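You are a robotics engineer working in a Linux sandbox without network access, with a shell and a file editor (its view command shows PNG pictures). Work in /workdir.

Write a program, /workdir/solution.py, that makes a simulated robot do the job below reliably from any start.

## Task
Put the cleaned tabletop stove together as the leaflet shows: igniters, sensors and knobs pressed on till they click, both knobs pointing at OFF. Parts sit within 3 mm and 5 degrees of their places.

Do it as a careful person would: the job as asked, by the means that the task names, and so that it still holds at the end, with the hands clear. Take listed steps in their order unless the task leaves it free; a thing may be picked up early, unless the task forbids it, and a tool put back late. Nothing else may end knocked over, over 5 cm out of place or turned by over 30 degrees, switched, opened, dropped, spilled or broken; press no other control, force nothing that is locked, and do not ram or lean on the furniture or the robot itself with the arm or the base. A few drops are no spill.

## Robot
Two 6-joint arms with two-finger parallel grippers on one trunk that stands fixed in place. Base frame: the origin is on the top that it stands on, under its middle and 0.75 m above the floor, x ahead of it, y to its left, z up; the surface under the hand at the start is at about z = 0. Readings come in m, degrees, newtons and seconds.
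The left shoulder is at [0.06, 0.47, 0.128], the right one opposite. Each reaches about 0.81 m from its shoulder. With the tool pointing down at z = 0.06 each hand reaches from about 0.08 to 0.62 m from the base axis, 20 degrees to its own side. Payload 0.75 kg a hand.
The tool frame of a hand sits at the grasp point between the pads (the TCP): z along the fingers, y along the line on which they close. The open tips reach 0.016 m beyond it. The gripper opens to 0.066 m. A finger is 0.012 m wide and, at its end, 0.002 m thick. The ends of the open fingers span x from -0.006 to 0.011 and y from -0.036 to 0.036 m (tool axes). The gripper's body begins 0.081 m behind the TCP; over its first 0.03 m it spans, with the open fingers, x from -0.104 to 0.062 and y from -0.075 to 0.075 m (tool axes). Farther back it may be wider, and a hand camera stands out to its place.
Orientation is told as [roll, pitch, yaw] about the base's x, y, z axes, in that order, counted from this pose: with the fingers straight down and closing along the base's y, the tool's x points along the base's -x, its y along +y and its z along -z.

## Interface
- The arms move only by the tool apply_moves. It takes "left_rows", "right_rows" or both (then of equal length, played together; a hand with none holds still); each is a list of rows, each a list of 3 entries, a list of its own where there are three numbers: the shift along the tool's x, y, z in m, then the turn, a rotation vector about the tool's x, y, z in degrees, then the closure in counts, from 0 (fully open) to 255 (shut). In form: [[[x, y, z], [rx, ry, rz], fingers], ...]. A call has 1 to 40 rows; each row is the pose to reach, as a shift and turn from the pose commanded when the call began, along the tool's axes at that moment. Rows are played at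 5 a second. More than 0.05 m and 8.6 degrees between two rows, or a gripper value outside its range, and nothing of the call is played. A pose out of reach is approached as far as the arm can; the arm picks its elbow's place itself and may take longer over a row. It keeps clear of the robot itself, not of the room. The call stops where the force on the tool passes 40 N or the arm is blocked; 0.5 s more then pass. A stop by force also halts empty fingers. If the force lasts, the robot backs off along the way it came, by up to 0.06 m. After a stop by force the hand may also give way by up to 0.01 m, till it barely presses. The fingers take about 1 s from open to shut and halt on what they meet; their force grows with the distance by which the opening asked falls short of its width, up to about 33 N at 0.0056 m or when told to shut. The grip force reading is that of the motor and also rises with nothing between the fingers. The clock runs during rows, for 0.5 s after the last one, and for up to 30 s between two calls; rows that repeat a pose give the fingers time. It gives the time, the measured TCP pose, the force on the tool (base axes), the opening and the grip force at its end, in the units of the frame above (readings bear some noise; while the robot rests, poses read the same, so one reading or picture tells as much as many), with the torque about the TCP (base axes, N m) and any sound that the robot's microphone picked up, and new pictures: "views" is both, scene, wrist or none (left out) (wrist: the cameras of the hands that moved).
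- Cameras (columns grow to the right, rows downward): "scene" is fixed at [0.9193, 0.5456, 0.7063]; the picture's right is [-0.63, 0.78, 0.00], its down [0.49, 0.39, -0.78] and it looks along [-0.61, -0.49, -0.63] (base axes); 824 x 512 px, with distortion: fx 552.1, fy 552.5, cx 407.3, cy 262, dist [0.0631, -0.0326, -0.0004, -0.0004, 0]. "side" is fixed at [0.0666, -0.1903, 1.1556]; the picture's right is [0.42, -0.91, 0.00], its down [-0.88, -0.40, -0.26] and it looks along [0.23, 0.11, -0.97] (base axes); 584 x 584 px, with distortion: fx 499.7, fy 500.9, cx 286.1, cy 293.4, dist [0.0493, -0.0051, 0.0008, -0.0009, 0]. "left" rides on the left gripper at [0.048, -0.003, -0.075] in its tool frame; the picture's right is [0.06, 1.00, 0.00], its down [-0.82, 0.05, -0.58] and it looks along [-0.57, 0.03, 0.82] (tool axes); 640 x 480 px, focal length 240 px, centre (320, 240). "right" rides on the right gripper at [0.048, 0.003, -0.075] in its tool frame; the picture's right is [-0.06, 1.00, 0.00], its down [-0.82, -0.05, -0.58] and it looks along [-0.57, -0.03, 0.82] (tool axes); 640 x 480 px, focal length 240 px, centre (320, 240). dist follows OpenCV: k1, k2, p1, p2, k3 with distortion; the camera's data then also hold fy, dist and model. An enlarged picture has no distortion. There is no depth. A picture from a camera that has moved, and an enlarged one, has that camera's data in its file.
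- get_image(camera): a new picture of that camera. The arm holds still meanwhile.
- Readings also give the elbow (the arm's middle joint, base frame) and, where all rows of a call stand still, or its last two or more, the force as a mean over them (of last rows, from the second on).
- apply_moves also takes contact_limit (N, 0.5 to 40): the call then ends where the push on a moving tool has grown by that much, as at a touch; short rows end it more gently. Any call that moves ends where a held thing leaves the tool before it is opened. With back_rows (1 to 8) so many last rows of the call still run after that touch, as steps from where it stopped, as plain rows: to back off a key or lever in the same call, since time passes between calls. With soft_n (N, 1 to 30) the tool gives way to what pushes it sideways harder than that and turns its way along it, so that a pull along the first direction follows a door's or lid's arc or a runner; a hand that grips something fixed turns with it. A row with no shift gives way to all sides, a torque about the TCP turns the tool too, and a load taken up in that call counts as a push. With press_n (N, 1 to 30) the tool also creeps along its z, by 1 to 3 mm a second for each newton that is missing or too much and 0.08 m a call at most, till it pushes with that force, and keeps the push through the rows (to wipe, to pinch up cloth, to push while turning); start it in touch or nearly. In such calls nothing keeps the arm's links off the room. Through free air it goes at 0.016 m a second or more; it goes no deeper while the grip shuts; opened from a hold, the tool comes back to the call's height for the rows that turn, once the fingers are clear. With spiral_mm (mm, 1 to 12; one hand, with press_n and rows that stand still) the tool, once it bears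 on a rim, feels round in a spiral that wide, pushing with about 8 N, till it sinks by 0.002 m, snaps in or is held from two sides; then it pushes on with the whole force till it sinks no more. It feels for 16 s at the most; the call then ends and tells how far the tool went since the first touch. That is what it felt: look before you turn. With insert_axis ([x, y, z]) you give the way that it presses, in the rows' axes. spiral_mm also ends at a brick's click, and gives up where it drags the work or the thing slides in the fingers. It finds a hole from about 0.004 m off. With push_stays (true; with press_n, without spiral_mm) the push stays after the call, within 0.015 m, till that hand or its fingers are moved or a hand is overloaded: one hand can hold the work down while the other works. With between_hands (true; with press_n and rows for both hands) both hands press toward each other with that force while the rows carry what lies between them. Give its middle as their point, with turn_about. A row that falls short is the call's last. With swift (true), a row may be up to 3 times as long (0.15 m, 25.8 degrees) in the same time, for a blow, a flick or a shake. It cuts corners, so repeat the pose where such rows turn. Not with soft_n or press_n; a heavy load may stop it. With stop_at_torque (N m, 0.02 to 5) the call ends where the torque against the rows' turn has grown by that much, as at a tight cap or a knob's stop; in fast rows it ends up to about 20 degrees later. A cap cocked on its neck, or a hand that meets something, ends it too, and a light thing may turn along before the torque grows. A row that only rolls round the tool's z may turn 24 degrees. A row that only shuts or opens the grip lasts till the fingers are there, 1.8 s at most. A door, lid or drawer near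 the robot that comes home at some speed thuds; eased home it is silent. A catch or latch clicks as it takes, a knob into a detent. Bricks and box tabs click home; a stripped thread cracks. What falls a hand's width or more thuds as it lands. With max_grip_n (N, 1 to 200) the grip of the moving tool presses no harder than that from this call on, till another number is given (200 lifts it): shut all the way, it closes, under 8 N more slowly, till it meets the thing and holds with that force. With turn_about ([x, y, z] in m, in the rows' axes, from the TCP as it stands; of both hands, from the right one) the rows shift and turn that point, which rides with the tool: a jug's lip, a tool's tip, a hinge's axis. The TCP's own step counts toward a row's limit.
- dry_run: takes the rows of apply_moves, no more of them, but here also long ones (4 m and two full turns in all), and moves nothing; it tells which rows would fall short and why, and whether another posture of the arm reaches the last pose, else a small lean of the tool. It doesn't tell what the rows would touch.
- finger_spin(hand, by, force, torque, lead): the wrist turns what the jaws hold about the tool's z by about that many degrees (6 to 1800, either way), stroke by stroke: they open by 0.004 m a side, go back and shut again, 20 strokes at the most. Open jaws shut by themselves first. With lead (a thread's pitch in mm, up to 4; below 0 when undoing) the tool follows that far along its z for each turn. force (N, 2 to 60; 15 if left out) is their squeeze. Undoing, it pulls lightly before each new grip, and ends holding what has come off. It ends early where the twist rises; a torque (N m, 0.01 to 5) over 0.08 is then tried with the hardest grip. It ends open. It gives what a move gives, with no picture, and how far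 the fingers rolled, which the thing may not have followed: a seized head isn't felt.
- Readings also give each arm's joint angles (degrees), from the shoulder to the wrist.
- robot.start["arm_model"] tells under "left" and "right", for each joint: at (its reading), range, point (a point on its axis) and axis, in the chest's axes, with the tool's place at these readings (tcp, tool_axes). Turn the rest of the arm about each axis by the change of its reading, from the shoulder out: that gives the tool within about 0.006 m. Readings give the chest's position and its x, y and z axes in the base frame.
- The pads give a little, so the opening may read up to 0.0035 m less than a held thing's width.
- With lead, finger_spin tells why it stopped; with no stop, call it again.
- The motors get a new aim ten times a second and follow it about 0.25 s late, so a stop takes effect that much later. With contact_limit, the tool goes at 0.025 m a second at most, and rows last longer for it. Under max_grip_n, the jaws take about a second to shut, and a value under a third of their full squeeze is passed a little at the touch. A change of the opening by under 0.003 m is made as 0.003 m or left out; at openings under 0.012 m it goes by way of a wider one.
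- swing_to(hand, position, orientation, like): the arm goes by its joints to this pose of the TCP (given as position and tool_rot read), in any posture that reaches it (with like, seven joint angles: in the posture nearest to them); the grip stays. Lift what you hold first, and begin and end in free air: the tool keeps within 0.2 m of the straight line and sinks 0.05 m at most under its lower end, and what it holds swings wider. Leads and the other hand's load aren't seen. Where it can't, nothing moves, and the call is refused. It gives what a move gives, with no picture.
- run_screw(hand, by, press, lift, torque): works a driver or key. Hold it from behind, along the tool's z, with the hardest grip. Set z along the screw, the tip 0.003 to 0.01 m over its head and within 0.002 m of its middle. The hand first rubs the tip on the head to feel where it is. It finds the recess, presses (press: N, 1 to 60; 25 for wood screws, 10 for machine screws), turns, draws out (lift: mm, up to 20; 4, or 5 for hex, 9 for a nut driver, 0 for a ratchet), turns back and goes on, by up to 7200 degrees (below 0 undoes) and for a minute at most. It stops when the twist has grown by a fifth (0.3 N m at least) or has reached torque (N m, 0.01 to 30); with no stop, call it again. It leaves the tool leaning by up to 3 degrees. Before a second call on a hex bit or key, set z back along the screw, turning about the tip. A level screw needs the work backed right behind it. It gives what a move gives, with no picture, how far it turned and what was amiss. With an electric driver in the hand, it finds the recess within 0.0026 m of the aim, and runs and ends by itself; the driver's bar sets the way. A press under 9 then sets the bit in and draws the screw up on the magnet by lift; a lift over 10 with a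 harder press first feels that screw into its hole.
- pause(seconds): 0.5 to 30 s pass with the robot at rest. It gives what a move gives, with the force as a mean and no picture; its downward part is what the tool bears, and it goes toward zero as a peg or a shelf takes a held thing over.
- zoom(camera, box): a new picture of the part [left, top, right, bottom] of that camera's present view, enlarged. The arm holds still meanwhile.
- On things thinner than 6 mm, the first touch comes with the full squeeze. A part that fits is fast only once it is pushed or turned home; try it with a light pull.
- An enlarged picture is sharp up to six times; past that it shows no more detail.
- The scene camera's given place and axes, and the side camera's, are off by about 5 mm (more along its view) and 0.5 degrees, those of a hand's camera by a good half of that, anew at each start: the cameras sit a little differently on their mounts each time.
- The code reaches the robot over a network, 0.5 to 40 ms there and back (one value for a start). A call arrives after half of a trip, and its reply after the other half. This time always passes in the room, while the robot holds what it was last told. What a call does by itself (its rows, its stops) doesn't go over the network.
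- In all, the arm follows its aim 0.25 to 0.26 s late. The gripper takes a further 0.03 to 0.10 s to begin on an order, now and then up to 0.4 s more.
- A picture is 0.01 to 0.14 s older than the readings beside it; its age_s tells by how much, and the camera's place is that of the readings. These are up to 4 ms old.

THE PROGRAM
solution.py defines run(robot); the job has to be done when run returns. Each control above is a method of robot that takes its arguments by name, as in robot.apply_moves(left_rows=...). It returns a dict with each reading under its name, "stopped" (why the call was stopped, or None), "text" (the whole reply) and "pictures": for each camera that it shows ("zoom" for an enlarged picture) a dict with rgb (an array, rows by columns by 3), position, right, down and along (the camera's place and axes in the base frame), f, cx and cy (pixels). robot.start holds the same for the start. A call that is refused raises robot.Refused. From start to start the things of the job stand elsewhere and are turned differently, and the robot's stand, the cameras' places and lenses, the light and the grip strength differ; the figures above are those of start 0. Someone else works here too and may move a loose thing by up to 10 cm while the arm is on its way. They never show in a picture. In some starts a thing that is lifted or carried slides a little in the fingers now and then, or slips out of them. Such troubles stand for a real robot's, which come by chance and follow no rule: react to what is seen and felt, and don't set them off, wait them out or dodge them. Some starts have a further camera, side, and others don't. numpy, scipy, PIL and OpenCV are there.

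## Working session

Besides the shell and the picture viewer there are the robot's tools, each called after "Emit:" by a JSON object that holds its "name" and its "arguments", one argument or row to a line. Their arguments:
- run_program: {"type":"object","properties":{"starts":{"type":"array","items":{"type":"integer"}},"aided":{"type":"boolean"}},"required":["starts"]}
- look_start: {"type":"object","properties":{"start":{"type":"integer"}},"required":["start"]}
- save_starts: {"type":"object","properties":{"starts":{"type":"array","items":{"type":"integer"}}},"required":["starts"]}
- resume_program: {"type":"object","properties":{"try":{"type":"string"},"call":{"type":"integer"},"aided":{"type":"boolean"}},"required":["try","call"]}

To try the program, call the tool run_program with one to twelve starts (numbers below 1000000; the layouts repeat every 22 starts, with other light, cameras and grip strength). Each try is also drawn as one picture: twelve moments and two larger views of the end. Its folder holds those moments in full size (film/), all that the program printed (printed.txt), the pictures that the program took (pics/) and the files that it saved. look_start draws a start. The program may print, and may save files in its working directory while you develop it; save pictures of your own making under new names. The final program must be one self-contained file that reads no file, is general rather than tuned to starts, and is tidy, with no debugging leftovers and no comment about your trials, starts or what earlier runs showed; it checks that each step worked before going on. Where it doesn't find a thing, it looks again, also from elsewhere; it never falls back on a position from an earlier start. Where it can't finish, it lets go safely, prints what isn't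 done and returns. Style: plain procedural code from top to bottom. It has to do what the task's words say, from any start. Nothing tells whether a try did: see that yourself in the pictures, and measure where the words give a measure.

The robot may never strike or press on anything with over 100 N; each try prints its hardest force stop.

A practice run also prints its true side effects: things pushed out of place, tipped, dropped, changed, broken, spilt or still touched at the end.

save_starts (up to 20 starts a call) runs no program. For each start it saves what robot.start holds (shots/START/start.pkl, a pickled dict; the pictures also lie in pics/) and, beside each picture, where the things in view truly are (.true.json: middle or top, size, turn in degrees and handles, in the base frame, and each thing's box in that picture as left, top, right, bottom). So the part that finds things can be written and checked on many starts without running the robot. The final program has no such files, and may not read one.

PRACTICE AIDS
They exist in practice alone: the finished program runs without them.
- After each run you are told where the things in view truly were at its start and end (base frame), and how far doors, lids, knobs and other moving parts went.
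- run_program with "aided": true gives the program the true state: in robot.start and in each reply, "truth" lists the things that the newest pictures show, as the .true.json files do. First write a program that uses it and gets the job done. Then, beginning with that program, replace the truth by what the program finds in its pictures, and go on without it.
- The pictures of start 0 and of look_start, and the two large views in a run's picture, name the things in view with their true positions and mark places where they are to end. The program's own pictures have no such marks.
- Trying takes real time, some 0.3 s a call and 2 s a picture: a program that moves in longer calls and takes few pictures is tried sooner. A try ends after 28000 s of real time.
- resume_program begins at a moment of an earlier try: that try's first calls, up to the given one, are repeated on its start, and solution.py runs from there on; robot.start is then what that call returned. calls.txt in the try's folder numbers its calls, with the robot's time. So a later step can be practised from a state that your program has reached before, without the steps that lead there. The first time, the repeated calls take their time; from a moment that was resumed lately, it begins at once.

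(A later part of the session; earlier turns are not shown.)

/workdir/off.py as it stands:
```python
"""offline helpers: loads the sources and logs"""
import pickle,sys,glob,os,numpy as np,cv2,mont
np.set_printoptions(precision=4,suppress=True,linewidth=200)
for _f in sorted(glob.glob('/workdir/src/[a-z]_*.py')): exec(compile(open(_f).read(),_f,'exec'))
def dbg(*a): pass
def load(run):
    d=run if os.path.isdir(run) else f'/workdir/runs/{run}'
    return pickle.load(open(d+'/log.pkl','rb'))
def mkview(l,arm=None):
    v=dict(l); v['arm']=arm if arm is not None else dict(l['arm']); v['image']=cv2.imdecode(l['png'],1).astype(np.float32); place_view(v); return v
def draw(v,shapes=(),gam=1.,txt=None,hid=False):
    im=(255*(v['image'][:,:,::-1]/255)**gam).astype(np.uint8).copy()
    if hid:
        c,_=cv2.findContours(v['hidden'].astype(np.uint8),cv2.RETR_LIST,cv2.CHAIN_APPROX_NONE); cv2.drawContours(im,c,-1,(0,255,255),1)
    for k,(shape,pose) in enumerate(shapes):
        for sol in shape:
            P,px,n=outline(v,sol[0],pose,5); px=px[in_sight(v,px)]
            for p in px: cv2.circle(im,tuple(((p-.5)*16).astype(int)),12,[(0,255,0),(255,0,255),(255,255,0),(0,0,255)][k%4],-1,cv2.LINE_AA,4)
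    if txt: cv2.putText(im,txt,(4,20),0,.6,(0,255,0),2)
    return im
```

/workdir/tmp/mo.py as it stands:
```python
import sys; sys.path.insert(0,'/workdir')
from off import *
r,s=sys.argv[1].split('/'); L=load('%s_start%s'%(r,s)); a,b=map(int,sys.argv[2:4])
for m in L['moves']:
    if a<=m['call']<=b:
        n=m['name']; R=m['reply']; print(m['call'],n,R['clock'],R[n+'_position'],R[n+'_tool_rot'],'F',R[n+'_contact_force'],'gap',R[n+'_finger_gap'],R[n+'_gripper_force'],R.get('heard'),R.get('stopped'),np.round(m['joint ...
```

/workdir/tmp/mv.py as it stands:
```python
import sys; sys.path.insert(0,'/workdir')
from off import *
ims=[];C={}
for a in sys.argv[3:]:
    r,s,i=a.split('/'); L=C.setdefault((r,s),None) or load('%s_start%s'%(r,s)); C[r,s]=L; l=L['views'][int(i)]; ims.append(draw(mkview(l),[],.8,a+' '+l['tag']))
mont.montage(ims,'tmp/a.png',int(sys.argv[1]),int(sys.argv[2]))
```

```bash
cd /workdir; for s in 132 133 135 137; do echo "#### $s"; grep -E "DROP|closely|truth|aside|TROUBLE|GAVE|lost|MOVED|reply: [^N]" runs/028_start$s/dbg.txt | cut -c1-200; done
```

```text
#### 132
227 DROP large burner cap 26 27 [0.429 0.032 0.132] from [0.328 0.477 0.   ]
228 TROUBLE large burner cap the held thing left the tool
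237 closely large burner cap [50, 51, 52] [0.429 0.032 0.03 ] 0.084 0.79 [0.43  0.032 0.095] 1
243 closely large burner cap [53, 54, 55] [0.43  0.031 0.105] 0.02 0.79 [0.429 0.032 0.096] 1
243   truth True [([0.428, 0.036, 0.102], 0)]
243 =aside= large burner cap left 5.8 pitch -24 [0.429 0.032 0.096] to [0.46 0.24 0.  ] tilt 0
281 closely large burner cap [58, 59, 60] [0.461 0.24  0.03 ] 0.084 0.94 [0.461 0.239 0.001] 1
287 closely large burner cap [61, 62, 63] [0.461 0.239 0.011] 0.02 0.89 [0.461 0.239 0.   ] 2
287   truth True [([0.458, 0.244, 0.007], 0)]
376 DROP pan support 7 21 [ 0.267 -0.301  0.135] from [ 0.203 -0.354  0.   ]
377 TROUBLE pan support the held thing left the tool
387 closely pan support [78, 79, 80] [ 0.268 -0.301  0.03 ] 0.106 0.73 [ 0.26  -0.345  0.004] 3
393 closely pan support [81, 82, 83] [ 0.259 -0.345  0.009] 0.02 0.68 [ 0.26  -0.345  0.004] 3
393   truth True [([0.428, 0.035, 0.092], 0), ([0.26, -0.343, 0.038], 3)]
405 TROUBLE pan support it has shifted in the fingers
437 closely pan support [87, 88, 89] [ 0.259 -0.347  0.03 ] 0.106 0.71 [ 0.258 -0.347  0.004] 3
443 closely pan support [90, 91, 92] [ 0.258 -0.347  0.009] 0.02 0.66 [ 0.258 -0.347  0.004] 3
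443   truth True [([0.428, 0.035, 0.092], 0), ([0.258, -0.344, 0.038], 3)]
454 TROUBLE pan support it has shifted in the fingers
476 closely pan support [96, 97, 98] [ 0.26  -0.346  0.03 ] 0.106 0.86 [ 0.27  -0.348  0.004] 3
482 closely pan support [99, 100, 101] [ 0.27  -0.348  0.009] 0.02 0.68 [ 0.27  -0.348  0.004] 3
482   truth True [([0.428, 0.035, 0.092], 0), ([0.27, -0.345, 0.038], 3)]
494 TROUBLE pan support it has shifted in the fingers
523 closely pan support [105, 106, 107] [ 0.273 -0.347  0.03 ] 0.106 0.85 [ 0.271 -0.347  0.004] 3
529 closely pan support [108, 109, 110] [ 0.27  -0.347  0.009] 0.02 0.68 [ 0.27  -0.347  0.004] 3
529   truth True [([0.428, 0.035, 0.092], 0), ([0.271, -0.344, 0.038], 3)]
601 lost bezel 120 0.11702127659574468 [ 0.323 -0.341  0.   ]
601 MOVED
610 DROP bezel 11 21 [ 0.333 -0.221  0.15 ] from [ 0.334 -0.348 -0.001]
611 TROUBLE bezel the held thing left the tool
621 closely bezel [123, 124, 125] [ 0.333 -0.221  0.03 ] 0.081 0.92 [ 0.336 -0.275 -0.001] 1
627 closely bezel [126, 127, 128] [ 0.336 -0.275  0.003] 0.02 0.95 [ 0.336 -0.275 -0.001] 1
627   truth True []
#### 133
93    reply: stopped in row 6 (right hand): the held thing left the tool; the commanded pose is now the measured one None []
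93 TROUBLE drip ring stopped in row 6 (right hand): the held thing left the tool; the commanded pose is now the measured one
103 closely drip ring [30, 31, 32] [ 0.554 -0.355  0.03 ] 0.103 0.93 [ 0.554 -0.365 -0.001] 0
109 closely drip ring [33, 34, 35] [ 0.554 -0.365  0.007] 0.02 0.95 [ 0.554 -0.365 -0.001] 0
109   truth True [([0.427, 0.037, 0.066], 0), ([0.558, -0.362, 0.008], 0)]
226 DROP small flame ring 3 17 [ 0.407 -0.357  0.112] from [ 0.408 -0.356 -0.   ]
227 TROUBLE small flame ring the held thing left the tool
236 closely small flame ring [54, 55, 56] [ 0.407 -0.357  0.03 ] 0.081 0.77 [ 0.409 -0.356 -0.   ] 1
242 closely small flame ring [57, 58, 59] [ 0.409 -0.356  0.01 ] 0.02 0.81 [ 0.409 -0.356 -0.001] 1
242   truth True [([0.413, -0.354, 0.008], 0)]
275    reply: stopped in row 12 (left hand): the held thing left the tool; the commanded pose is now the measured one thud []
275 TROUBLE large burner cap stopped in row 12 (left hand): the held thing left the tool; the commanded pose is now the measured one
284 closely large burner cap [66, 67, 68] [0.269 0.382 0.03 ] 0.084 0.91 [ 0.263  0.373 -0.001] 4
290 closely large burner cap [69, 70, 71] [0.263 0.372 0.008] 0.02 0.8 [ 0.262  0.373 -0.002] 1
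290   truth True [([0.259, 0.373, 0.007], 180)]
290 =aside= large burner cap left 1.9 pitch 0 [ 0.262  0.373 -0.003] to [0.46 0.24 0.  ] tilt 0
326 closely large burner cap [74, 75, 76] [0.46  0.241 0.03 ] 0.084 0.99 [ 0.461  0.24  -0.002] 3
332 closely large burner cap [77, 78, 79] [0.461 0.24  0.008] 0.02 0.96 [ 0.461  0.24  -0.003] 1
332   truth True [([0.459, 0.243, 0.007], 180)]
418 DROP pan support 12 25 [0.371 0.145 0.138] from [ 0.272  0.238 -0.   ]
419 TROUBLE pan support the held thing left the tool
429 closely pan support [93, 94, 95] [0.371 0.144 0.03 ] 0.106 0.84 [0.348 0.169 0.036] 30
435 closely pan support [96, 97, 98] [0.348 0.171 0.04 ] 0.02 0.79 [0.347 0.169 0.035] 29
435   truth True [([0.346, 0.187, 0.065], 29), ([0.295, -0.343, 0.034], 0)]
435 =aside= pan support left 12.4 pitch 8 [0.347 0.169 0.035] to [0.27 0.31 0.  ] tilt 0
473 closely pan support [101, 102, 103] [0.271 0.309 0.03 ] 0.106 0.85 [ 0.271  0.308 -0.   ] 0
479 closely pan support [104, 105, 106] [0.271 0.308 0.005] 0.02 0.85 [0.27  0.308 0.   ] 0
479   truth True [([0.268, 0.308, 0.034], 0), ([0.295, -0.343, 0.034], 0)]
598 DROP bezel 8 15 [0.294 0.052 0.104] from [0.227 0.131 0.   ]
599 TROUBLE bezel the held thing left the tool
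609 closely bezel [123, 124, 125] [0.296 0.051 0.03 ] 0.081 0.89 [0.254 0.079 0.   ] 2
615 closely bezel [126, 127, 128] [0.254 0.079 0.004] 0.02 0.9 [0.254 0.08  0.   ] 1
615   truth True []
651 DROP bezel 10 13 [ 0.309 -0.148  0.098] from [ 0.224 -0.187  0.001]
652 TROUBLE bezel the held thing left the tool
662 closely bezel [135, 136, 137] [ 0.309 -0.148  0.03 ] 0.081 0.83 [ 0.308 -0.148  0.058] 1
668 closely bezel [138, 139, 140] [ 0.308 -0.148  0.062] 0.02 0.92 [ 0.308 -0.148  0.058] 1
668   truth True []
668 =aside= bezel right 0.1 pitch 2 [ 0.308 -0.148  0.058] to [ 0.4  -0.48  0.  ] tilt 0
705 closely bezel [143, 144, 145] [ 0.399 -0.48   0.03 ] 0.081 0.93 [ 0.399 -0.48  -0.001] 1
711 closely bezel [146, 147, 148] [ 0.399 -0.48   0.003] 0.02 0.94 [ 0.399 -0.48  -0.001] 0
711   truth True []
#### 135
199 DROP small flame ring 22 25 [ 0.419 -0.251  0.119] from [ 0.337 -0.604 -0.001]
200 TROUBLE small flame ring the held thing left the tool
209 closely small flame ring [46, 47, 48] [ 0.42  -0.251  0.03 ] 0.081 0.63 [ 0.421 -0.25   0.084] 2
215 closely small flame ring [49, 50, 51] [ 0.421 -0.251  0.095] 0.02 0.64 [ 0.421 -0.25   0.084] 2
215   truth True [([0.428, -0.247, 0.093], 0)]
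215 =aside= small flame ring right 0.3 pitch 0 [ 0.421 -0.25   0.084] to [ 0.5  -0.48  0.  ] tilt 0
250 closely small flame ring [54, 55, 56] [ 0.5  -0.48  0.03] 0.081 0.82 [ 0.5   -0.48  -0.002] 2
256 closely small flame ring [57, 58, 59] [ 0.499 -0.48   0.009] 0.02 0.74 [ 0.499 -0.48  -0.001] 1
256   truth True [([0.508, -0.476, 0.008], 0)]
292 DROP large burner cap 5 30 [0.295 0.34  0.127] from [ 0.278  0.359 -0.   ]
293 TROUBLE large burner cap the held thing left the tool
302 closely large burner cap [66, 67, 68] [0.296 0.339 0.03 ] 0.084 0.73 [ 0.239  0.393 -0.003] 4
308 closely large burner cap [69, 70, 71] [0.239 0.394 0.007] 0.02 0.65 [0.239 0.395 0.013] 174
308   truth True [([0.237, 0.394, 0.007], 180)]
308 =aside= large burner cap left 30.0 pitch -136 [0.239 0.395 0.013] to [0.257 0.335 0.025] tilt 68
344 closely large burner cap [74, 75, 76] [0.255 0.336 0.03 ] 0.084 0.85 [0.24  0.312 0.001] 2
350 closely large burner cap [77, 78, 79] [0.24  0.312 0.011] 0.02 0.78 [0.239 0.312 0.001] 1
350   truth True [([0.238, 0.313, 0.007], 0)]
381 DROP small burner cap 21 24 [ 0.42  -0.25   0.129] from [ 0.415 -0.582 -0.001]
382 TROUBLE small burner cap the held thing left the tool
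391 closely small burner cap [86, 87, 88] [ 0.42  -0.251  0.03 ] 0.081 0.75 [ 0.422 -0.251  0.095] 1
397 closely small burner cap [89, 90, 91] [ 0.422 -0.251  0.104] 0.02 0.73 [ 0.422 -0.251  0.095] 2
397   truth True [([0.428, -0.247, 0.102], 0)]
397 =aside= small burner cap right 0.7 pitch 0 [ 0.422 -0.251  0.095] to [ 0.46 -0.48  0.  ] tilt 0
431 closely small burner cap [94, 95, 96] [ 0.46 -0.48  0.03] 0.081 0.93 [ 0.46 -0.48  0.  ] 1
437 closely small burner cap [97, 98, 99] [ 0.46 -0.48  0.01] 0.02 0.86 [ 0.46 -0.48 -0.  ] 2
437   truth True [([0.47, -0.476, 0.007], 0)]
#### 137
201 DROP small flame ring 10 22 [ 0.46  -0.309  0.119] from [ 0.424 -0.479 -0.001]
202 TROUBLE small flame ring the held thing left the tool
211 closely small flame ring [46, 47, 48] [ 0.46  -0.309  0.03 ] 0.081 0.67 [ 0.458 -0.368 -0.001] 1
217 closely small flame ring [49, 50, 51] [ 0.458 -0.369  0.009] 0.02 0.77 [ 0.458 -0.369 -0.001] 1
217   truth True [([0.461, -0.369, 0.008], 0)]
273 DROP small burner cap 14 21 [ 0.44  -0.17   0.131] from [ 0.508 -0.463 -0.002]
274 TROUBLE small burner cap the held thing left the tool
283 closely small burner cap [62, 63, 64] [ 0.44 -0.17  0.03] 0.081 0.07 [ 0.455 -0.25   0.022] 73
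283   truth False [([0.478, -0.279, 0.007], 0)]
289 closely small burner cap [65, 66, 67] [ 0.57 -0.17  0.03] 0.081 -1.56 [ 0.557 -0.118  0.054] 93
289   truth False [([0.478, -0.279, 0.007], 0)]
295 closely small burner cap [68, 69, 70] [ 0.505 -0.058  0.03 ] 0.081 0.13 [ 0.439 -0.005  0.108] 60
295   truth False [([0.478, -0.279, 0.007], 0)]
301 closely small burner cap [71, 72, 73] [ 0.375 -0.058  0.03 ] 0.081 0.18 [0.421 0.007 0.126] 122
301   truth False [([0.478, -0.279, 0.007], 0)]
307 closely small burner cap [74, 75, 76] [ 0.31 -0.17  0.03] 0.081 0.05 [ 0.297 -0.088  0.099] 71
307   truth False [([0.478, -0.279, 0.007], 0)]
313 closely small burner cap [77, 78, 79] [ 0.375 -0.283  0.03 ] 0.081 0.24 [ 0.453 -0.281  0.028] 106
313   truth False [([0.478, -0.279, 0.007], 0)]
319 closely small burner cap [80, 81, 82] [ 0.505 -0.283  0.03 ] 0.081 0.97 [ 0.475 -0.278 -0.001] 0
325 closely small burner cap [83, 84, 85] [ 0.475 -0.278  0.009] 0.02 0.91 [ 0.475 -0.278 -0.001] 0
325   truth True [([0.478, -0.279, 0.007], 0)]
361    reply: stopped in row 27 (left hand): the held thing left the tool; the commanded pose is now the measured one None []
361 TROUBLE pan support stopped in row 27 (left hand): the held thing left the tool; the commanded pose is now the measured one
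371 closely pan support [92, 93, 94] [0.418 0.141 0.03 ] 0.106 0.86 [0.381 0.16  0.038] 33
377 closely pan support [95, 96, 97] [0.381 0.163 0.043] 0.02 0.84 [0.381 0.16  0.038] 33
377   truth True [([0.386, 0.178, 0.067], 33), ([0.266, -0.361, 0.034], 0)]
377 =aside= pan support left 13.4 pitch -16 [0.381 0.16  0.038] to [0.27 0.3  0.  ] tilt 0
418 closely pan support [100, 101, 102] [0.268 0.301 0.03 ] 0.106 0.88 [ 0.27   0.301 -0.001] 0
424 closely pan support [103, 104, 105] [0.27  0.301 0.004] 0.02 0.73 [ 0.27   0.301 -0.001] 0
424   truth True [([0.275, 0.3, 0.034], 0), ([0.266, -0.361, 0.034], 0)]
464    reply: stopped in row 8 (right hand): the held thing left the tool; the commanded pose is now the measured one thud []
464 TROUBLE pan support stopped in row 8 (right hand): the held thing left the tool; the commanded pose is now the measured one
474 closely pan support [112, 113, 114] [ 0.283 -0.346  0.03 ] 0.106 0.79 [ 0.264 -0.362 -0.001] 1
480 closely pan support [115, 116, 117] [ 0.264 -0.362  0.004] 0.02 0.78 [ 0.264 -0.362 -0.001] 0
480   truth True [([0.428, 0.036, 0.092], 0), ([0.267, -0.362, 0.034], 0)]
```

```bash
cd /workdir; awk '$1>=332 && $1<=600' runs/028_start133/dbg.txt | grep -v "  sink" | cut -c1-170; python3 tmp/mv.py 4 480 028/133/69 028/133/70 028/133/71 028/133/77 028/133/78 028/133/79 028/135/69 028/135/70 028/135/71 028/135/77 028/135/78 028/135/79
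```

```text
332 closely large burner cap [77, 78, 79] [0.461 0.24  0.008] 0.02 0.96 [ 0.461  0.24  -0.003] 1
332   truth True [([0.459, 0.243, 0.007], 180)]
332 == large burner cap left 4.7 pitch 16 [ 0.461  0.24  -0.002]
345 lowered 8 [1.6 0.6 1.2] [-0.1 -0.7 -0.2]
346 gap 0.0552 0.0551 32.8
348 in hand 82 0.86 1.0 [-1.4 -0.4  3.8] [ 0.176 -0.356  0.009] 0.0552
352 lowered 4 [0.7 1.7 0.5] [ 2.1 -1.7  0.4]
357 rests [ 0.7 -1.6  2.6] 13.0 -1.9
361 check 83 1.0 [ 3.6 -2.   1.1] [-0.094 -0.108  0.   ]
363 check 84 1.0 [ 3.4 -2.3  0.9] [-0.052 -0.099 -0.   ]
367 lowered 4 [0.8 1.7 0.2] [ 7.3 -1.6 -0.2]
368 gap 0.0552 0.0551 32.3
370 in hand 85 0.97 1.0 [-0.3 -0.5 -0.7] [-0.585  0.069 -0.044] 0.0552
374 lowered 4 [ 0.2  0.9 -2.9] [ 2.   0.4 -0.2]
378 rests [ 0.4 -0.1  2. ] 1.5 -3.2
382 check 86 1.0 [ 1.5 -0.8  1.4] [-0.064 -0.198  0.   ]
382 == small burner cap right 0.3 pitch 0 [ 0.453 -0.512  0.   ]
391 lowered 3 [-0.468 -0.19   0.487] [-0.181  0.106  0.009]
392 gap 0.0436 0.0431 33.3
394 in hand 89 0.93 0.95 [-0.323 -0.122  0.328] [-0.126  0.044  0.042] 0.0436
398 lowered 4 [-0.7 -0.1 -1.8] [0.242 0.409 0.076]
401 rests [0.686 0.632 0.13 ] 3.0 0.5
405 check 90 0.92 [ 0.8  0.7 -0.5] [ 0.042  0.157 -0.   ]
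405 == pan support left 0.9 pitch 8 [ 0.275  0.236 -0.   ]
416 lowered 4 [-0.5  1.1 -1.9] [0.251 0.4   0.102]
417 gap 0.0055 0.0054 32.6
418 DROP pan support 12 25 [0.371 0.145 0.138] from [ 0.272  0.238 -0.   ]
419 TROUBLE pan support the held thing left the tool
429 closely pan support [93, 94, 95] [0.371 0.144 0.03 ] 0.106 0.84 [0.348 0.169 0.036] 30
435 closely pan support [96, 97, 98] [0.348 0.171 0.04 ] 0.02 0.79 [0.347 0.169 0.035] 29
435   truth True [([0.346, 0.187, 0.065], 29), ([0.295, -0.343, 0.034], 0)]
435 =aside= pan support left 12.4 pitch 8 [0.347 0.169 0.035] to [0.27 0.31 0.  ] tilt 0
444 lowered 4 [-0.177 -0.098  0.512] [ 1.2 -0.1  0.1]
445 gap 0.0055 0.0054 33.3
450 lowered 4 [-0.237 -0.156  0.548] [0.056 0.026 0.209]
463 rests [ 0.7 -1.2 -0. ] 8.3 -0.8
473 closely pan support [101, 102, 103] [0.271 0.309 0.03 ] 0.106 0.85 [ 0.271  0.308 -0.   ] 0
479 closely pan support [104, 105, 106] [0.271 0.308 0.005] 0.02 0.85 [0.27  0.308 0.   ] 0
479   truth True [([0.268, 0.308, 0.034], 0), ([0.295, -0.343, 0.034], 0)]
479 == pan support left 0.9 pitch 8 [ 0.27   0.308 -0.   ]
488 lowered 4 [-0.  -0.1  0.8] [-0.078  0.036  0.015]
489 gap 0.0055 0.0054 33.3
491 in hand 109 0.83 0.83 [-0.109 -0.168  0.074] [-0.017 -0.016 -0.144] 0.0055
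495 lowered 4 [-0.5  0.  -1.4] [0.9 1.1 0.2]
503 rests [-0.8 -1.3 -0.9] -0.5 -2.1
507 check 110 0.66 [ 0.4 -2.5 -0.8] [ 0.7 -0.2  0.6]
509 check 111 0.65 [ 0.5 -2.7 -0.7] [ 0.9 -0.2  0.6]
514 lowered 5 [-0.275 -0.216 -0.594] [4.1 2.3 0.8]
515 gap 0.0057 0.0054 33.0
517 in hand 112 0.68 0.69 [-0.188 -0.073 -0.197] [ 0.7 -0.8 -0.1] 0.0055
520 lowered 3 [-0.9  0.3 -1.4] [2.4 2.4 0.8]
525 rests [-2.   0.3 10.1] -2.7 -2.3
527 in hand 113 0.64 0.7 [ 0.2 -0.  -0.9] [0.2 4.2 0.3] 0.0055
530 lowered 3 [-0.249 -0.206  0.393] [ 2.3 -2.4  0.1]
539 rests [ 0.3 -0.7  6.4] -0.9 -0.3
541 in hand 114 0.73 0.74 [ 0.1  3.2 -0.1] [ 1.6  0.1 -0.3] 0.0055
546 lowered 5 [ 2.8  5.5 -1.7] [4.8 0.6 3.6]
552 rests [ 6.3 11.  -2. ] 13.0 14.8
556 check 115 0.38 [ 1.4 -1.1  0.2] [-0.009  0.399 -0.661]
558 check 116 0.57 [ 0.144  0.589 -0.316] [-0.2  0.   0.8]
558 == pan support right 0.2 pitch -8 [ 0.291 -0.345  0.   ]
569 lowered 4 [-0.649 -0.328  0.046] [0.353 0.063 0.284]
570 gap 0.0055 0.0054 32.8
572 in hand 119 0.83 0.84 [ 0.015  0.348 -0.051] [ 0.146 -0.264 -0.282] 0.0055
576 lowered 4 [-0.9 -0.6 -0.5] [-0.466  0.347  0.064]
582 rests [ 0.2  1.2 -0.4] 1.0 -0.4
586 check 120 0.63 [-0.18   0.029 -0.445] [-0.263  0.271  0.313]
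586 == bezel left 0.0 pitch 0 [0.226 0.131 0.   ]
596 lowered 3 [0.172 0.338 0.63 ] [ 0.232 -0.26   0.103]
597 gap 0.0407 0.0407 33.0
598 DROP bezel 8 15 [0.294 0.052 0.104] from [0.227 0.131 0.   ]
599 TROUBLE bezel the held thing left the tool
```

View /workdir/tmp/a.png

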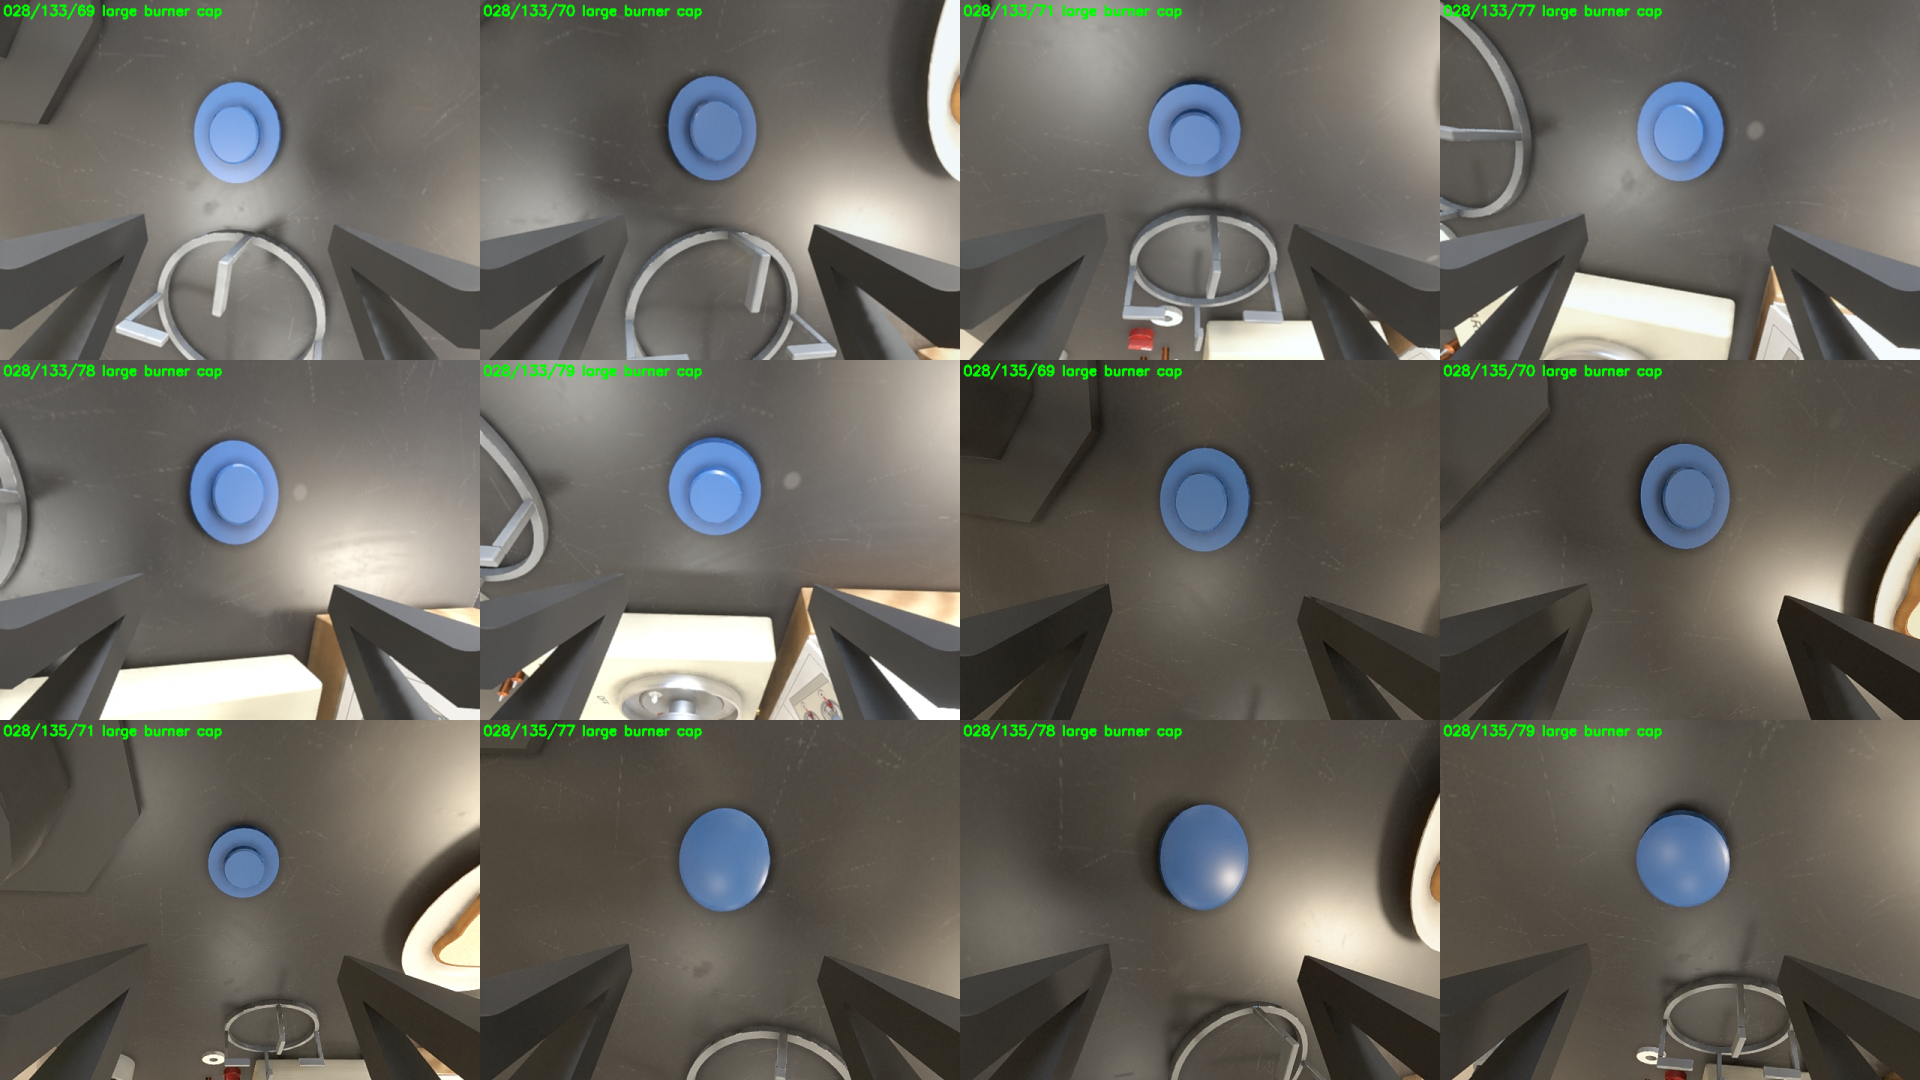

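```bash
cd /workdir; python3 tmp/mv.py 4 480 028/133/109 028/133/110 028/133/111 028/133/112 028/133/113 028/133/114 028/133/115 028/133/116 028/133/83 028/133/86 028/133/120 028/133/123; python3 tmp/mo.py 028/133 349 368; python3 tmp/mo.py 028/133 500 556;  grep -h -A16 "== pan" runs/02[5-8]*/dbg.txt | grep check | awk '{print $4}' | sort -n | tr '\n' ' '
```

```text
349 left 706.7 [0.4293, 0.0504, 0.1381] [1.8, 15.4, 77.4] F [-1.5, 1.8, -1.8] gap 0.0552 32.4 None None [ -44.   39.   50.  -14.   85. -120.]
350 left 708.2 [0.4305, 0.0486, 0.1375] [1.0, 15.3, 77.1] F [1.0, -0.7, -0.4] gap 0.0552 32.2 None None [ -44.   39.   50.  -14.   84. -120.]
351 left 709.8 [0.4301, 0.0496, 0.1302] [1.4, 15.0, 77.7] F [1.3, -2.6, -0.1] gap 0.0552 32.5 None None [ -44.   39.   51.  -14.   83. -121.]
352 left 710.9 [0.4295, 0.0494, 0.1281] [1.3, 14.4, 77.5] F [-4.5, 4.6, -1.9] gap 0.0552 32.5 None None [ -44.   39.   51.  -13.   83. -121.]
353 left 712.1 [0.4301, 0.0484, 0.1272] [0.9, 14.1, 77.3] F [-0.8, 2.0, -1.6] gap 0.0552 32.5 None None [ -44.   39.   51.  -13.   83. -121.]
354 left 713.2 [0.43, 0.0479, 0.1249] [0.8, 14.1, 77.7] F [0.3, -0.5, 0.3] gap 0.0552 32.6 None None [ -44.   39.   51.  -12.   83. -121.]
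355 left 714.4 [0.4299, 0.0469, 0.1245] [0.5, 13.9, 77.5] F [0.5, -0.7, 1.9] gap 0.0552 32.9 None None [ -45.   39.   51.  -12.   82. -121.]
356 left 715.3 [0.4291, 0.0461, 0.1227] [0.5, 14.1, 77.4] F [1.6, -1.1, 10.5] gap 0.0552 32.4 None None [ -45.   39.   52.  -12.   82. -121.]
357 left 716.2 [0.4291, 0.0462, 0.1226] [0.4, 14.2, 77.4] F [1.5, -1.8, 13.0] gap 0.0552 33.2 None None [ -45.   39.   52.  -12.   82. -121.]
358 left 717.2 [0.4311, 0.046, 0.126] [-0.3, 14.0, 77.2] F [-1.7, 1.7, -2.0] gap 0.0552 33.1 None None [ -45.   39.   51.  -12.   82. -121.]
359 left 718.3 [0.4315, 0.0455, 0.1274] [-0.4, 14.1, 77.1] F [-1.3, 2.4, -1.3] gap 0.066 0.1 None None [ -45.   39.   51.  -12.   82. -121.]
360 left 720.0 [0.4316, 0.0453, 0.1847] [-1.3, 14.5, 76.7] F [-4.9, 5.6, -1.6] gap 0.066 0.1 None None [ -45.   40.   39.  -12.   92. -123.]
362 left 721.2 [0.4332, 0.0466, 0.2203] [-2.1, 14.3, 76.5] F [-4.1, 3.7, -2.0] gap 0.066 0.1 None None [ -45.   45.   22.  -11.  103. -125.]
364 left 725.8 [0.4306, 0.0481, 0.1685] [2.5, 11.1, 76.7] F [1.6, -1.3, 1.6] gap 0.066 0.0 None None [ -45.   45.   31.  -11.   99. -123.]
365 left 728.6 [0.4325, 0.0466, 0.1416] [2.8, 10.4, 76.8] F [0.1, -0.1, 0.7] gap 0.066 0.0 None None [ -45.   45.   37.  -10.   95. -123.]
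366 left 730.5 [0.4341, 0.0451, 0.1309] [2.2, 10.2, 76.8] F [0.4, -0.2, 0.3] gap 0.066 0.0 None None [ -45.   45.   39.  -10.   92. -122.]
367 left 732.1 [0.4336, 0.0456, 0.1197] [2.4, 9.5, 76.9] F [2.1, -2.0, 1.9] gap 0.066 0.1 None None [ -45.   45.   41.   -9.   91. -122.]
368 left 733.7 [0.4335, 0.0455, 0.1196] [2.4, 9.5, 77.0] F [0.6, 0.7, 1.7] gap 0.0552 32.3 None None [ -45.   45.   41.   -9.   91. -123.]
500 left 1039.2 [0.3746, 0.0386, 0.1313] [-0.4, 4.8, -177.8] F [2.6, -3.7, -1.5] gap 0.0055 32.8 None None [-55.  36.  54.   4.  87. 122.]
501 left 1040.4 [0.3748, 0.0386, 0.1294] [-0.4, 4.8, -177.8] F [3.4, -4.2, -1.3] gap 0.0055 32.8 None None [-55.  36.  55.   4.  87. 122.]
502 left 1041.5 [0.3749, 0.0383, 0.1283] [-0.3, 4.9, -177.7] F [3.6, -3.6, -0.5] gap 0.0055 33.0 None None [-55.  36.  55.   4.  86. 122.]
503 left 1042.7 [0.3737, 0.0382, 0.126] [-0.3, 4.9, -177.6] F [1.1, -2.2, -0.5] gap 0.0055 33.2 None None [-56.  36.  56.   4.  86. 122.]
504 left 1043.6 [0.3738, 0.0381, 0.1259] [-0.2, 4.9, -177.6] F [1.4, -2.9, 4.6] gap 0.0055 33.1 None None [-56.  36.  56.   4.  86. 122.]
505 left 1044.9 [0.3734, 0.0379, 0.1261] [-0.1, 4.8, -177.5] F [-1.1, 1.6, -0.5] gap 0.0244 0.1 None None [-56.  36.  56.   4.  86. 122.]
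506 left 1046.7 [0.3731, 0.0378, 0.1778] [0.1, 4.8, -177.7] F [-3.5, 5.5, -2.6] gap 0.0244 0.2 None None [-56.  37.  45.   4.  96. 123.]
508 left 1047.9 [0.3731, 0.0379, 0.2084] [0.1, 4.8, -177.7] F [-3.3, 5.5, -2.8] gap 0.0244 0.0 None None [-56.  40.  34.   4. 104. 123.]
510 left 1051.7 [0.3736, 0.0379, 0.1687] [-2.2, 3.6, -177.3] F [0.6, -1.7, 1.5] gap 0.0244 0.0 None None [-56.  40.  41.   4.  99. 122.]
511 left 1054.2 [0.3743, 0.0382, 0.1472] [-2.9, 3.4, -177.0] F [1.6, -1.7, 0.9] gap 0.0244 0.1 None None [-56.  40.  45.   4.  96. 122.]
512 left 1056.0 [0.3747, 0.0381, 0.1369] [-3.0, 3.3, -177.3] F [1.5, -2.2, 1.3] gap 0.0244 0.0 None None [-56.  40.  47.   4.  94. 122.]
513 left 1057.3 [0.3745, 0.0365, 0.1328] [-2.8, 3.5, -177.3] F [1.1, -1.8, 1.8] gap 0.0244 0.0 None None [-56.  40.  48.   4.  93. 122.]
514 left 1058.7 [0.3744, 0.0371, 0.1288] [-3.0, 3.5, -177.0] F [0.9, -0.9, 1.2] gap 0.0244 0.1 None None [-56.  40.  49.   5.  92. 121.]
515 left 1060.0 [0.3741, 0.037, 0.1279] [-2.9, 3.3, -177.1] F [1.3, -1.1, 3.3] gap 0.0057 33.0 None None [-56.  40.  49.   4.  92. 121.]
516 left 1062.8 [0.3736, 0.0355, 0.1822] [-4.8, 2.7, -178.5] F [-0.7, 0.3, -4.2] gap 0.0055 32.7 None None [-56.  46.  26.   5. 110. 124.]
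518 left 1066.8 [0.3763, 0.0311, 0.161] [-4.9, 2.7, -177.7] F [2.8, -4.4, -1.9] gap 0.0055 33.3 None None [-56.  46.  31.   5. 106. 123.]
519 left 1068.3 [0.376, 0.0307, 0.1597] [-4.8, 2.7, -177.5] F [3.3, -4.5, -1.2] gap 0.0055 32.9 None None [-56.  46.  31.   5. 105. 123.]
520 left 1069.9 [0.3759, 0.0316, 0.1461] [-5.6, 2.0, -177.7] F [2.6, -2.8, -2.3] gap 0.0055 32.5 None None [-56.  46.  34.   5. 104. 123.]
521 left 1071.0 [0.3761, 0.0313, 0.1465] [-5.5, 2.0, -177.6] F [-0.9, 2.1, -3.7] gap 0.0055 33.4 None None [-56.  46.  34.   5. 104. 123.]
522 left 1072.2 [0.3763, 0.0308, 0.145] [-5.4, 2.1, -177.6] F [3.3, -5.6, -1.1] gap 0.0055 32.7 None None [-56.  46.  34.   5. 103. 123.]
523 left 1073.3 [0.3763, 0.031, 0.14] [-5.6, 1.9, -177.7] F [3.4, -6.2, -1.4] gap 0.0055 33.8 None None [-56.  46.  35.   5. 102. 123.]
524 left 1074.7 [0.3761, 0.0307, 0.1374] [-5.6, 1.9, -177.6] F [3.8, -6.9, 2.0] gap 0.0055 33.0 None None [-56.  46.  36.   5. 102. 122.]
525 left 1075.7 [0.375, 0.0316, 0.1403] [-5.5, 1.8, -177.4] F [-2.7, 4.0, -2.7] gap 0.0055 33.3 None None [-56.  46.  36.   4. 102. 122.]
526 left 1078.5 [0.374, 0.034, 0.1782] [-4.1, 3.5, -178.8] F [3.7, -8.0, 0.4] gap 0.0055 33.5 None None [-56.  44.  31.   5. 106. 124.]
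528 left 1082.7 [0.3706, 0.0332, 0.1635] [-4.8, 2.9, -177.8] F [-0.2, 2.2, -4.9] gap 0.0055 33.5 None None [-56.  44.  35.   5. 104. 122.]
529 left 1084.7 [0.3713, 0.0324, 0.1504] [-5.0, 2.8, -177.8] F [4.8, -6.8, -0.9] gap 0.0055 33.2 None None [-56.  44.  38.   5. 101. 122.]
530 left 1086.0 [0.3715, 0.0321, 0.1429] [-5.2, 2.6, -177.7] F [4.3, -6.9, -0.3] gap 0.0055 33.1 None None [-56.  44.  39.   5. 100. 122.]
531 left 1087.1 [0.3714, 0.0319, 0.1452] [-5.1, 2.7, -177.6] F [-0.4, 1.4, -2.9] gap 0.0055 32.8 None None [-56.  44.  39.   5. 101. 122.]
532 left 1088.3 [0.3715, 0.0324, 0.1404] [-5.3, 2.6, -177.8] F [-0.4, 0.4, -3.6] gap 0.0055 33.1 None None [-56.  44.  40.   5. 100. 122.]
533 left 1089.4 [0.3715, 0.0322, 0.1411] [-5.2, 2.6, -177.6] F [2.7, -4.4, -1.2] gap 0.0055 32.8 None None [-56.  44.  40.   5. 100. 122.]
534 left 1090.5 [0.3716, 0.0316, 0.141] [-5.0, 2.6, -177.7] F [1.9, -3.4, -2.2] gap 0.0055 33.3 None None [-56.  44.  40.   5. 100. 122.]
535 left 1091.7 [0.3714, 0.0321, 0.1374] [-5.3, 2.5, -177.7] F [3.5, -5.3, -0.8] gap 0.0055 33.6 None None [-56.  44.  40.   5.  99. 122.]
536 left 1092.8 [0.3718, 0.0317, 0.137] [-5.1, 2.5, -177.8] F [3.1, -4.5, -0.9] gap 0.0055 33.3 None None [-56.  44.  40.   5.  99. 122.]
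537 left 1094.2 [0.3719, 0.0317, 0.133] [-5.2, 2.5, -177.7] F [2.8, -4.4, -1.3] gap 0.0055 32.7 None None [-56.  44.  41.   5.  98. 122.]
538 left 1095.5 [0.3719, 0.0316, 0.1314] [-4.9, 2.7, -177.5] F [2.6, -3.0, 3.2] gap 0.0055 33.2 None None [-56.  43.  42.   5.  97. 122.]
539 left 1096.4 [0.372, 0.0318, 0.1314] [-4.9, 2.6, -177.4] F [-2.5, 3.6, -0.9] gap 0.0055 33.2 None None [-56.  43.  42.   5.  97. 121.]
540 left 1099.0 [0.3682, 0.0492, 0.1528] [-10.3, -4.4, -177.5] F [-1.0, 0.6, 1.0] gap 0.0055 33.4 None None [-55.  51.  25.   2. 116. 124.]
542 left 1102.3 [0.3759, 0.0358, 0.156] [-6.2, -1.5, -176.0] F [-5.5, 7.3, 11.7] gap 0.0062 32.9 None None [-55.  51.  24.   2. 112. 122.]
543 left 1103.8 [0.3791, 0.0327, 0.1554] [-4.9, -0.6, -175.9] F [-5.2, 5.9, 13.1] gap 0.0062 33.3 None None [-55.  50.  25.   2. 109. 122.]
544 left 1105.4 [0.3787, 0.0332, 0.1545] [-5.1, -0.5, -175.8] F [-10.1, 12.5, 14.4] gap 0.0062 33.2 None None [-55.  49.  26.   2. 109. 122.]
545 left 1106.7 [0.3792, 0.0339, 0.1512] [-5.4, -0.3, -175.4] F [-9.7, 12.8, 15.9] gap 0.0055 33.0 None None [-55.  49.  28.   3. 108. 121.]
546 left 1108.1 [0.3802, 0.035, 0.1439] [-6.3, -0.3, -174.7] F [-6.1, 8.5, 14.8] gap 0.0031 32.8 None None [-55.  49.  28.   3. 108. 121.]
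547 left 1109.2 [0.3805, 0.0353, 0.1415] [-6.5, -0.2, -174.4] F [-7.0, 9.3, 14.2] gap 0.0026 32.7 None None [-55.  49.  29.   3. 108. 120.]
548 left 1110.4 [0.3806, 0.0352, 0.1408] [-6.7, 0.1, -173.6] F [-10.7, 12.2, 13.3] gap 0.0024 32.7 None None [-55.  49.  29.   3. 108. 120.]
549 left 1111.5 [0.3807, 0.0348, 0.1404] [-6.8, 0.4, -173.0] F [-6.5, 7.0, 18.4] gap 0.0024 32.2 None None [-55.  50.  29.   4. 108. 119.]
550 left 1112.4 [0.3815, 0.0352, 0.1385] [-6.7, 0.5, -172.6] F [-6.6, 8.4, 18.9] gap 0.0022 33.0 None None [-55.  49.  30.   4. 107. 119.]
551 left 1113.4 [0.3823, 0.0359, 0.133] [-7.0, 0.2, -172.4] F [-6.6, 7.1, 15.3] gap 0.0009 32.8 None None [-55.  49.  30.   4. 106. 119.]
552 left 1114.7 [0.3836, 0.0366, 0.1253] [-7.4, 0.3, -171.7] F [-9.7, 12.6, 13.0] gap 0.0 30.7 None None [-55.  49.  32.   4. 105. 118.]
553 left 1115.7 [0.3835, 0.037, 0.125] [-7.4, 0.3, -171.5] F [0.0, -1.8, 1.8] gap 0.0 30.6 None None [-55.  49.  32.   4. 105. 118.]
554 left 1117.4 [0.3827, 0.0375, 0.1229] [-7.6, 0.2, -171.4] F [0.8, -1.8, 0.8] gap 0.024 0.1 None None [-55.  49.  33.   4. 105. 118.]
555 left 1119.4 [0.3662, 0.0618, 0.1168] [-18.7, -5.3, -171.3] F [2.7, -3.8, -2.1] gap 0.0242 0.1 None None [-55.  55.  24.   4. 119. 119.]
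0.62 0.63 0.65 0.66 0.67 0.67 0.69 0.69 0.7 0.73 0.73 0.73 0.74 0.76 0.76 0.77 0.78 0.78 0.78 0.79 0.8 0.83 0.86 0.86 0.86 0.86 
```

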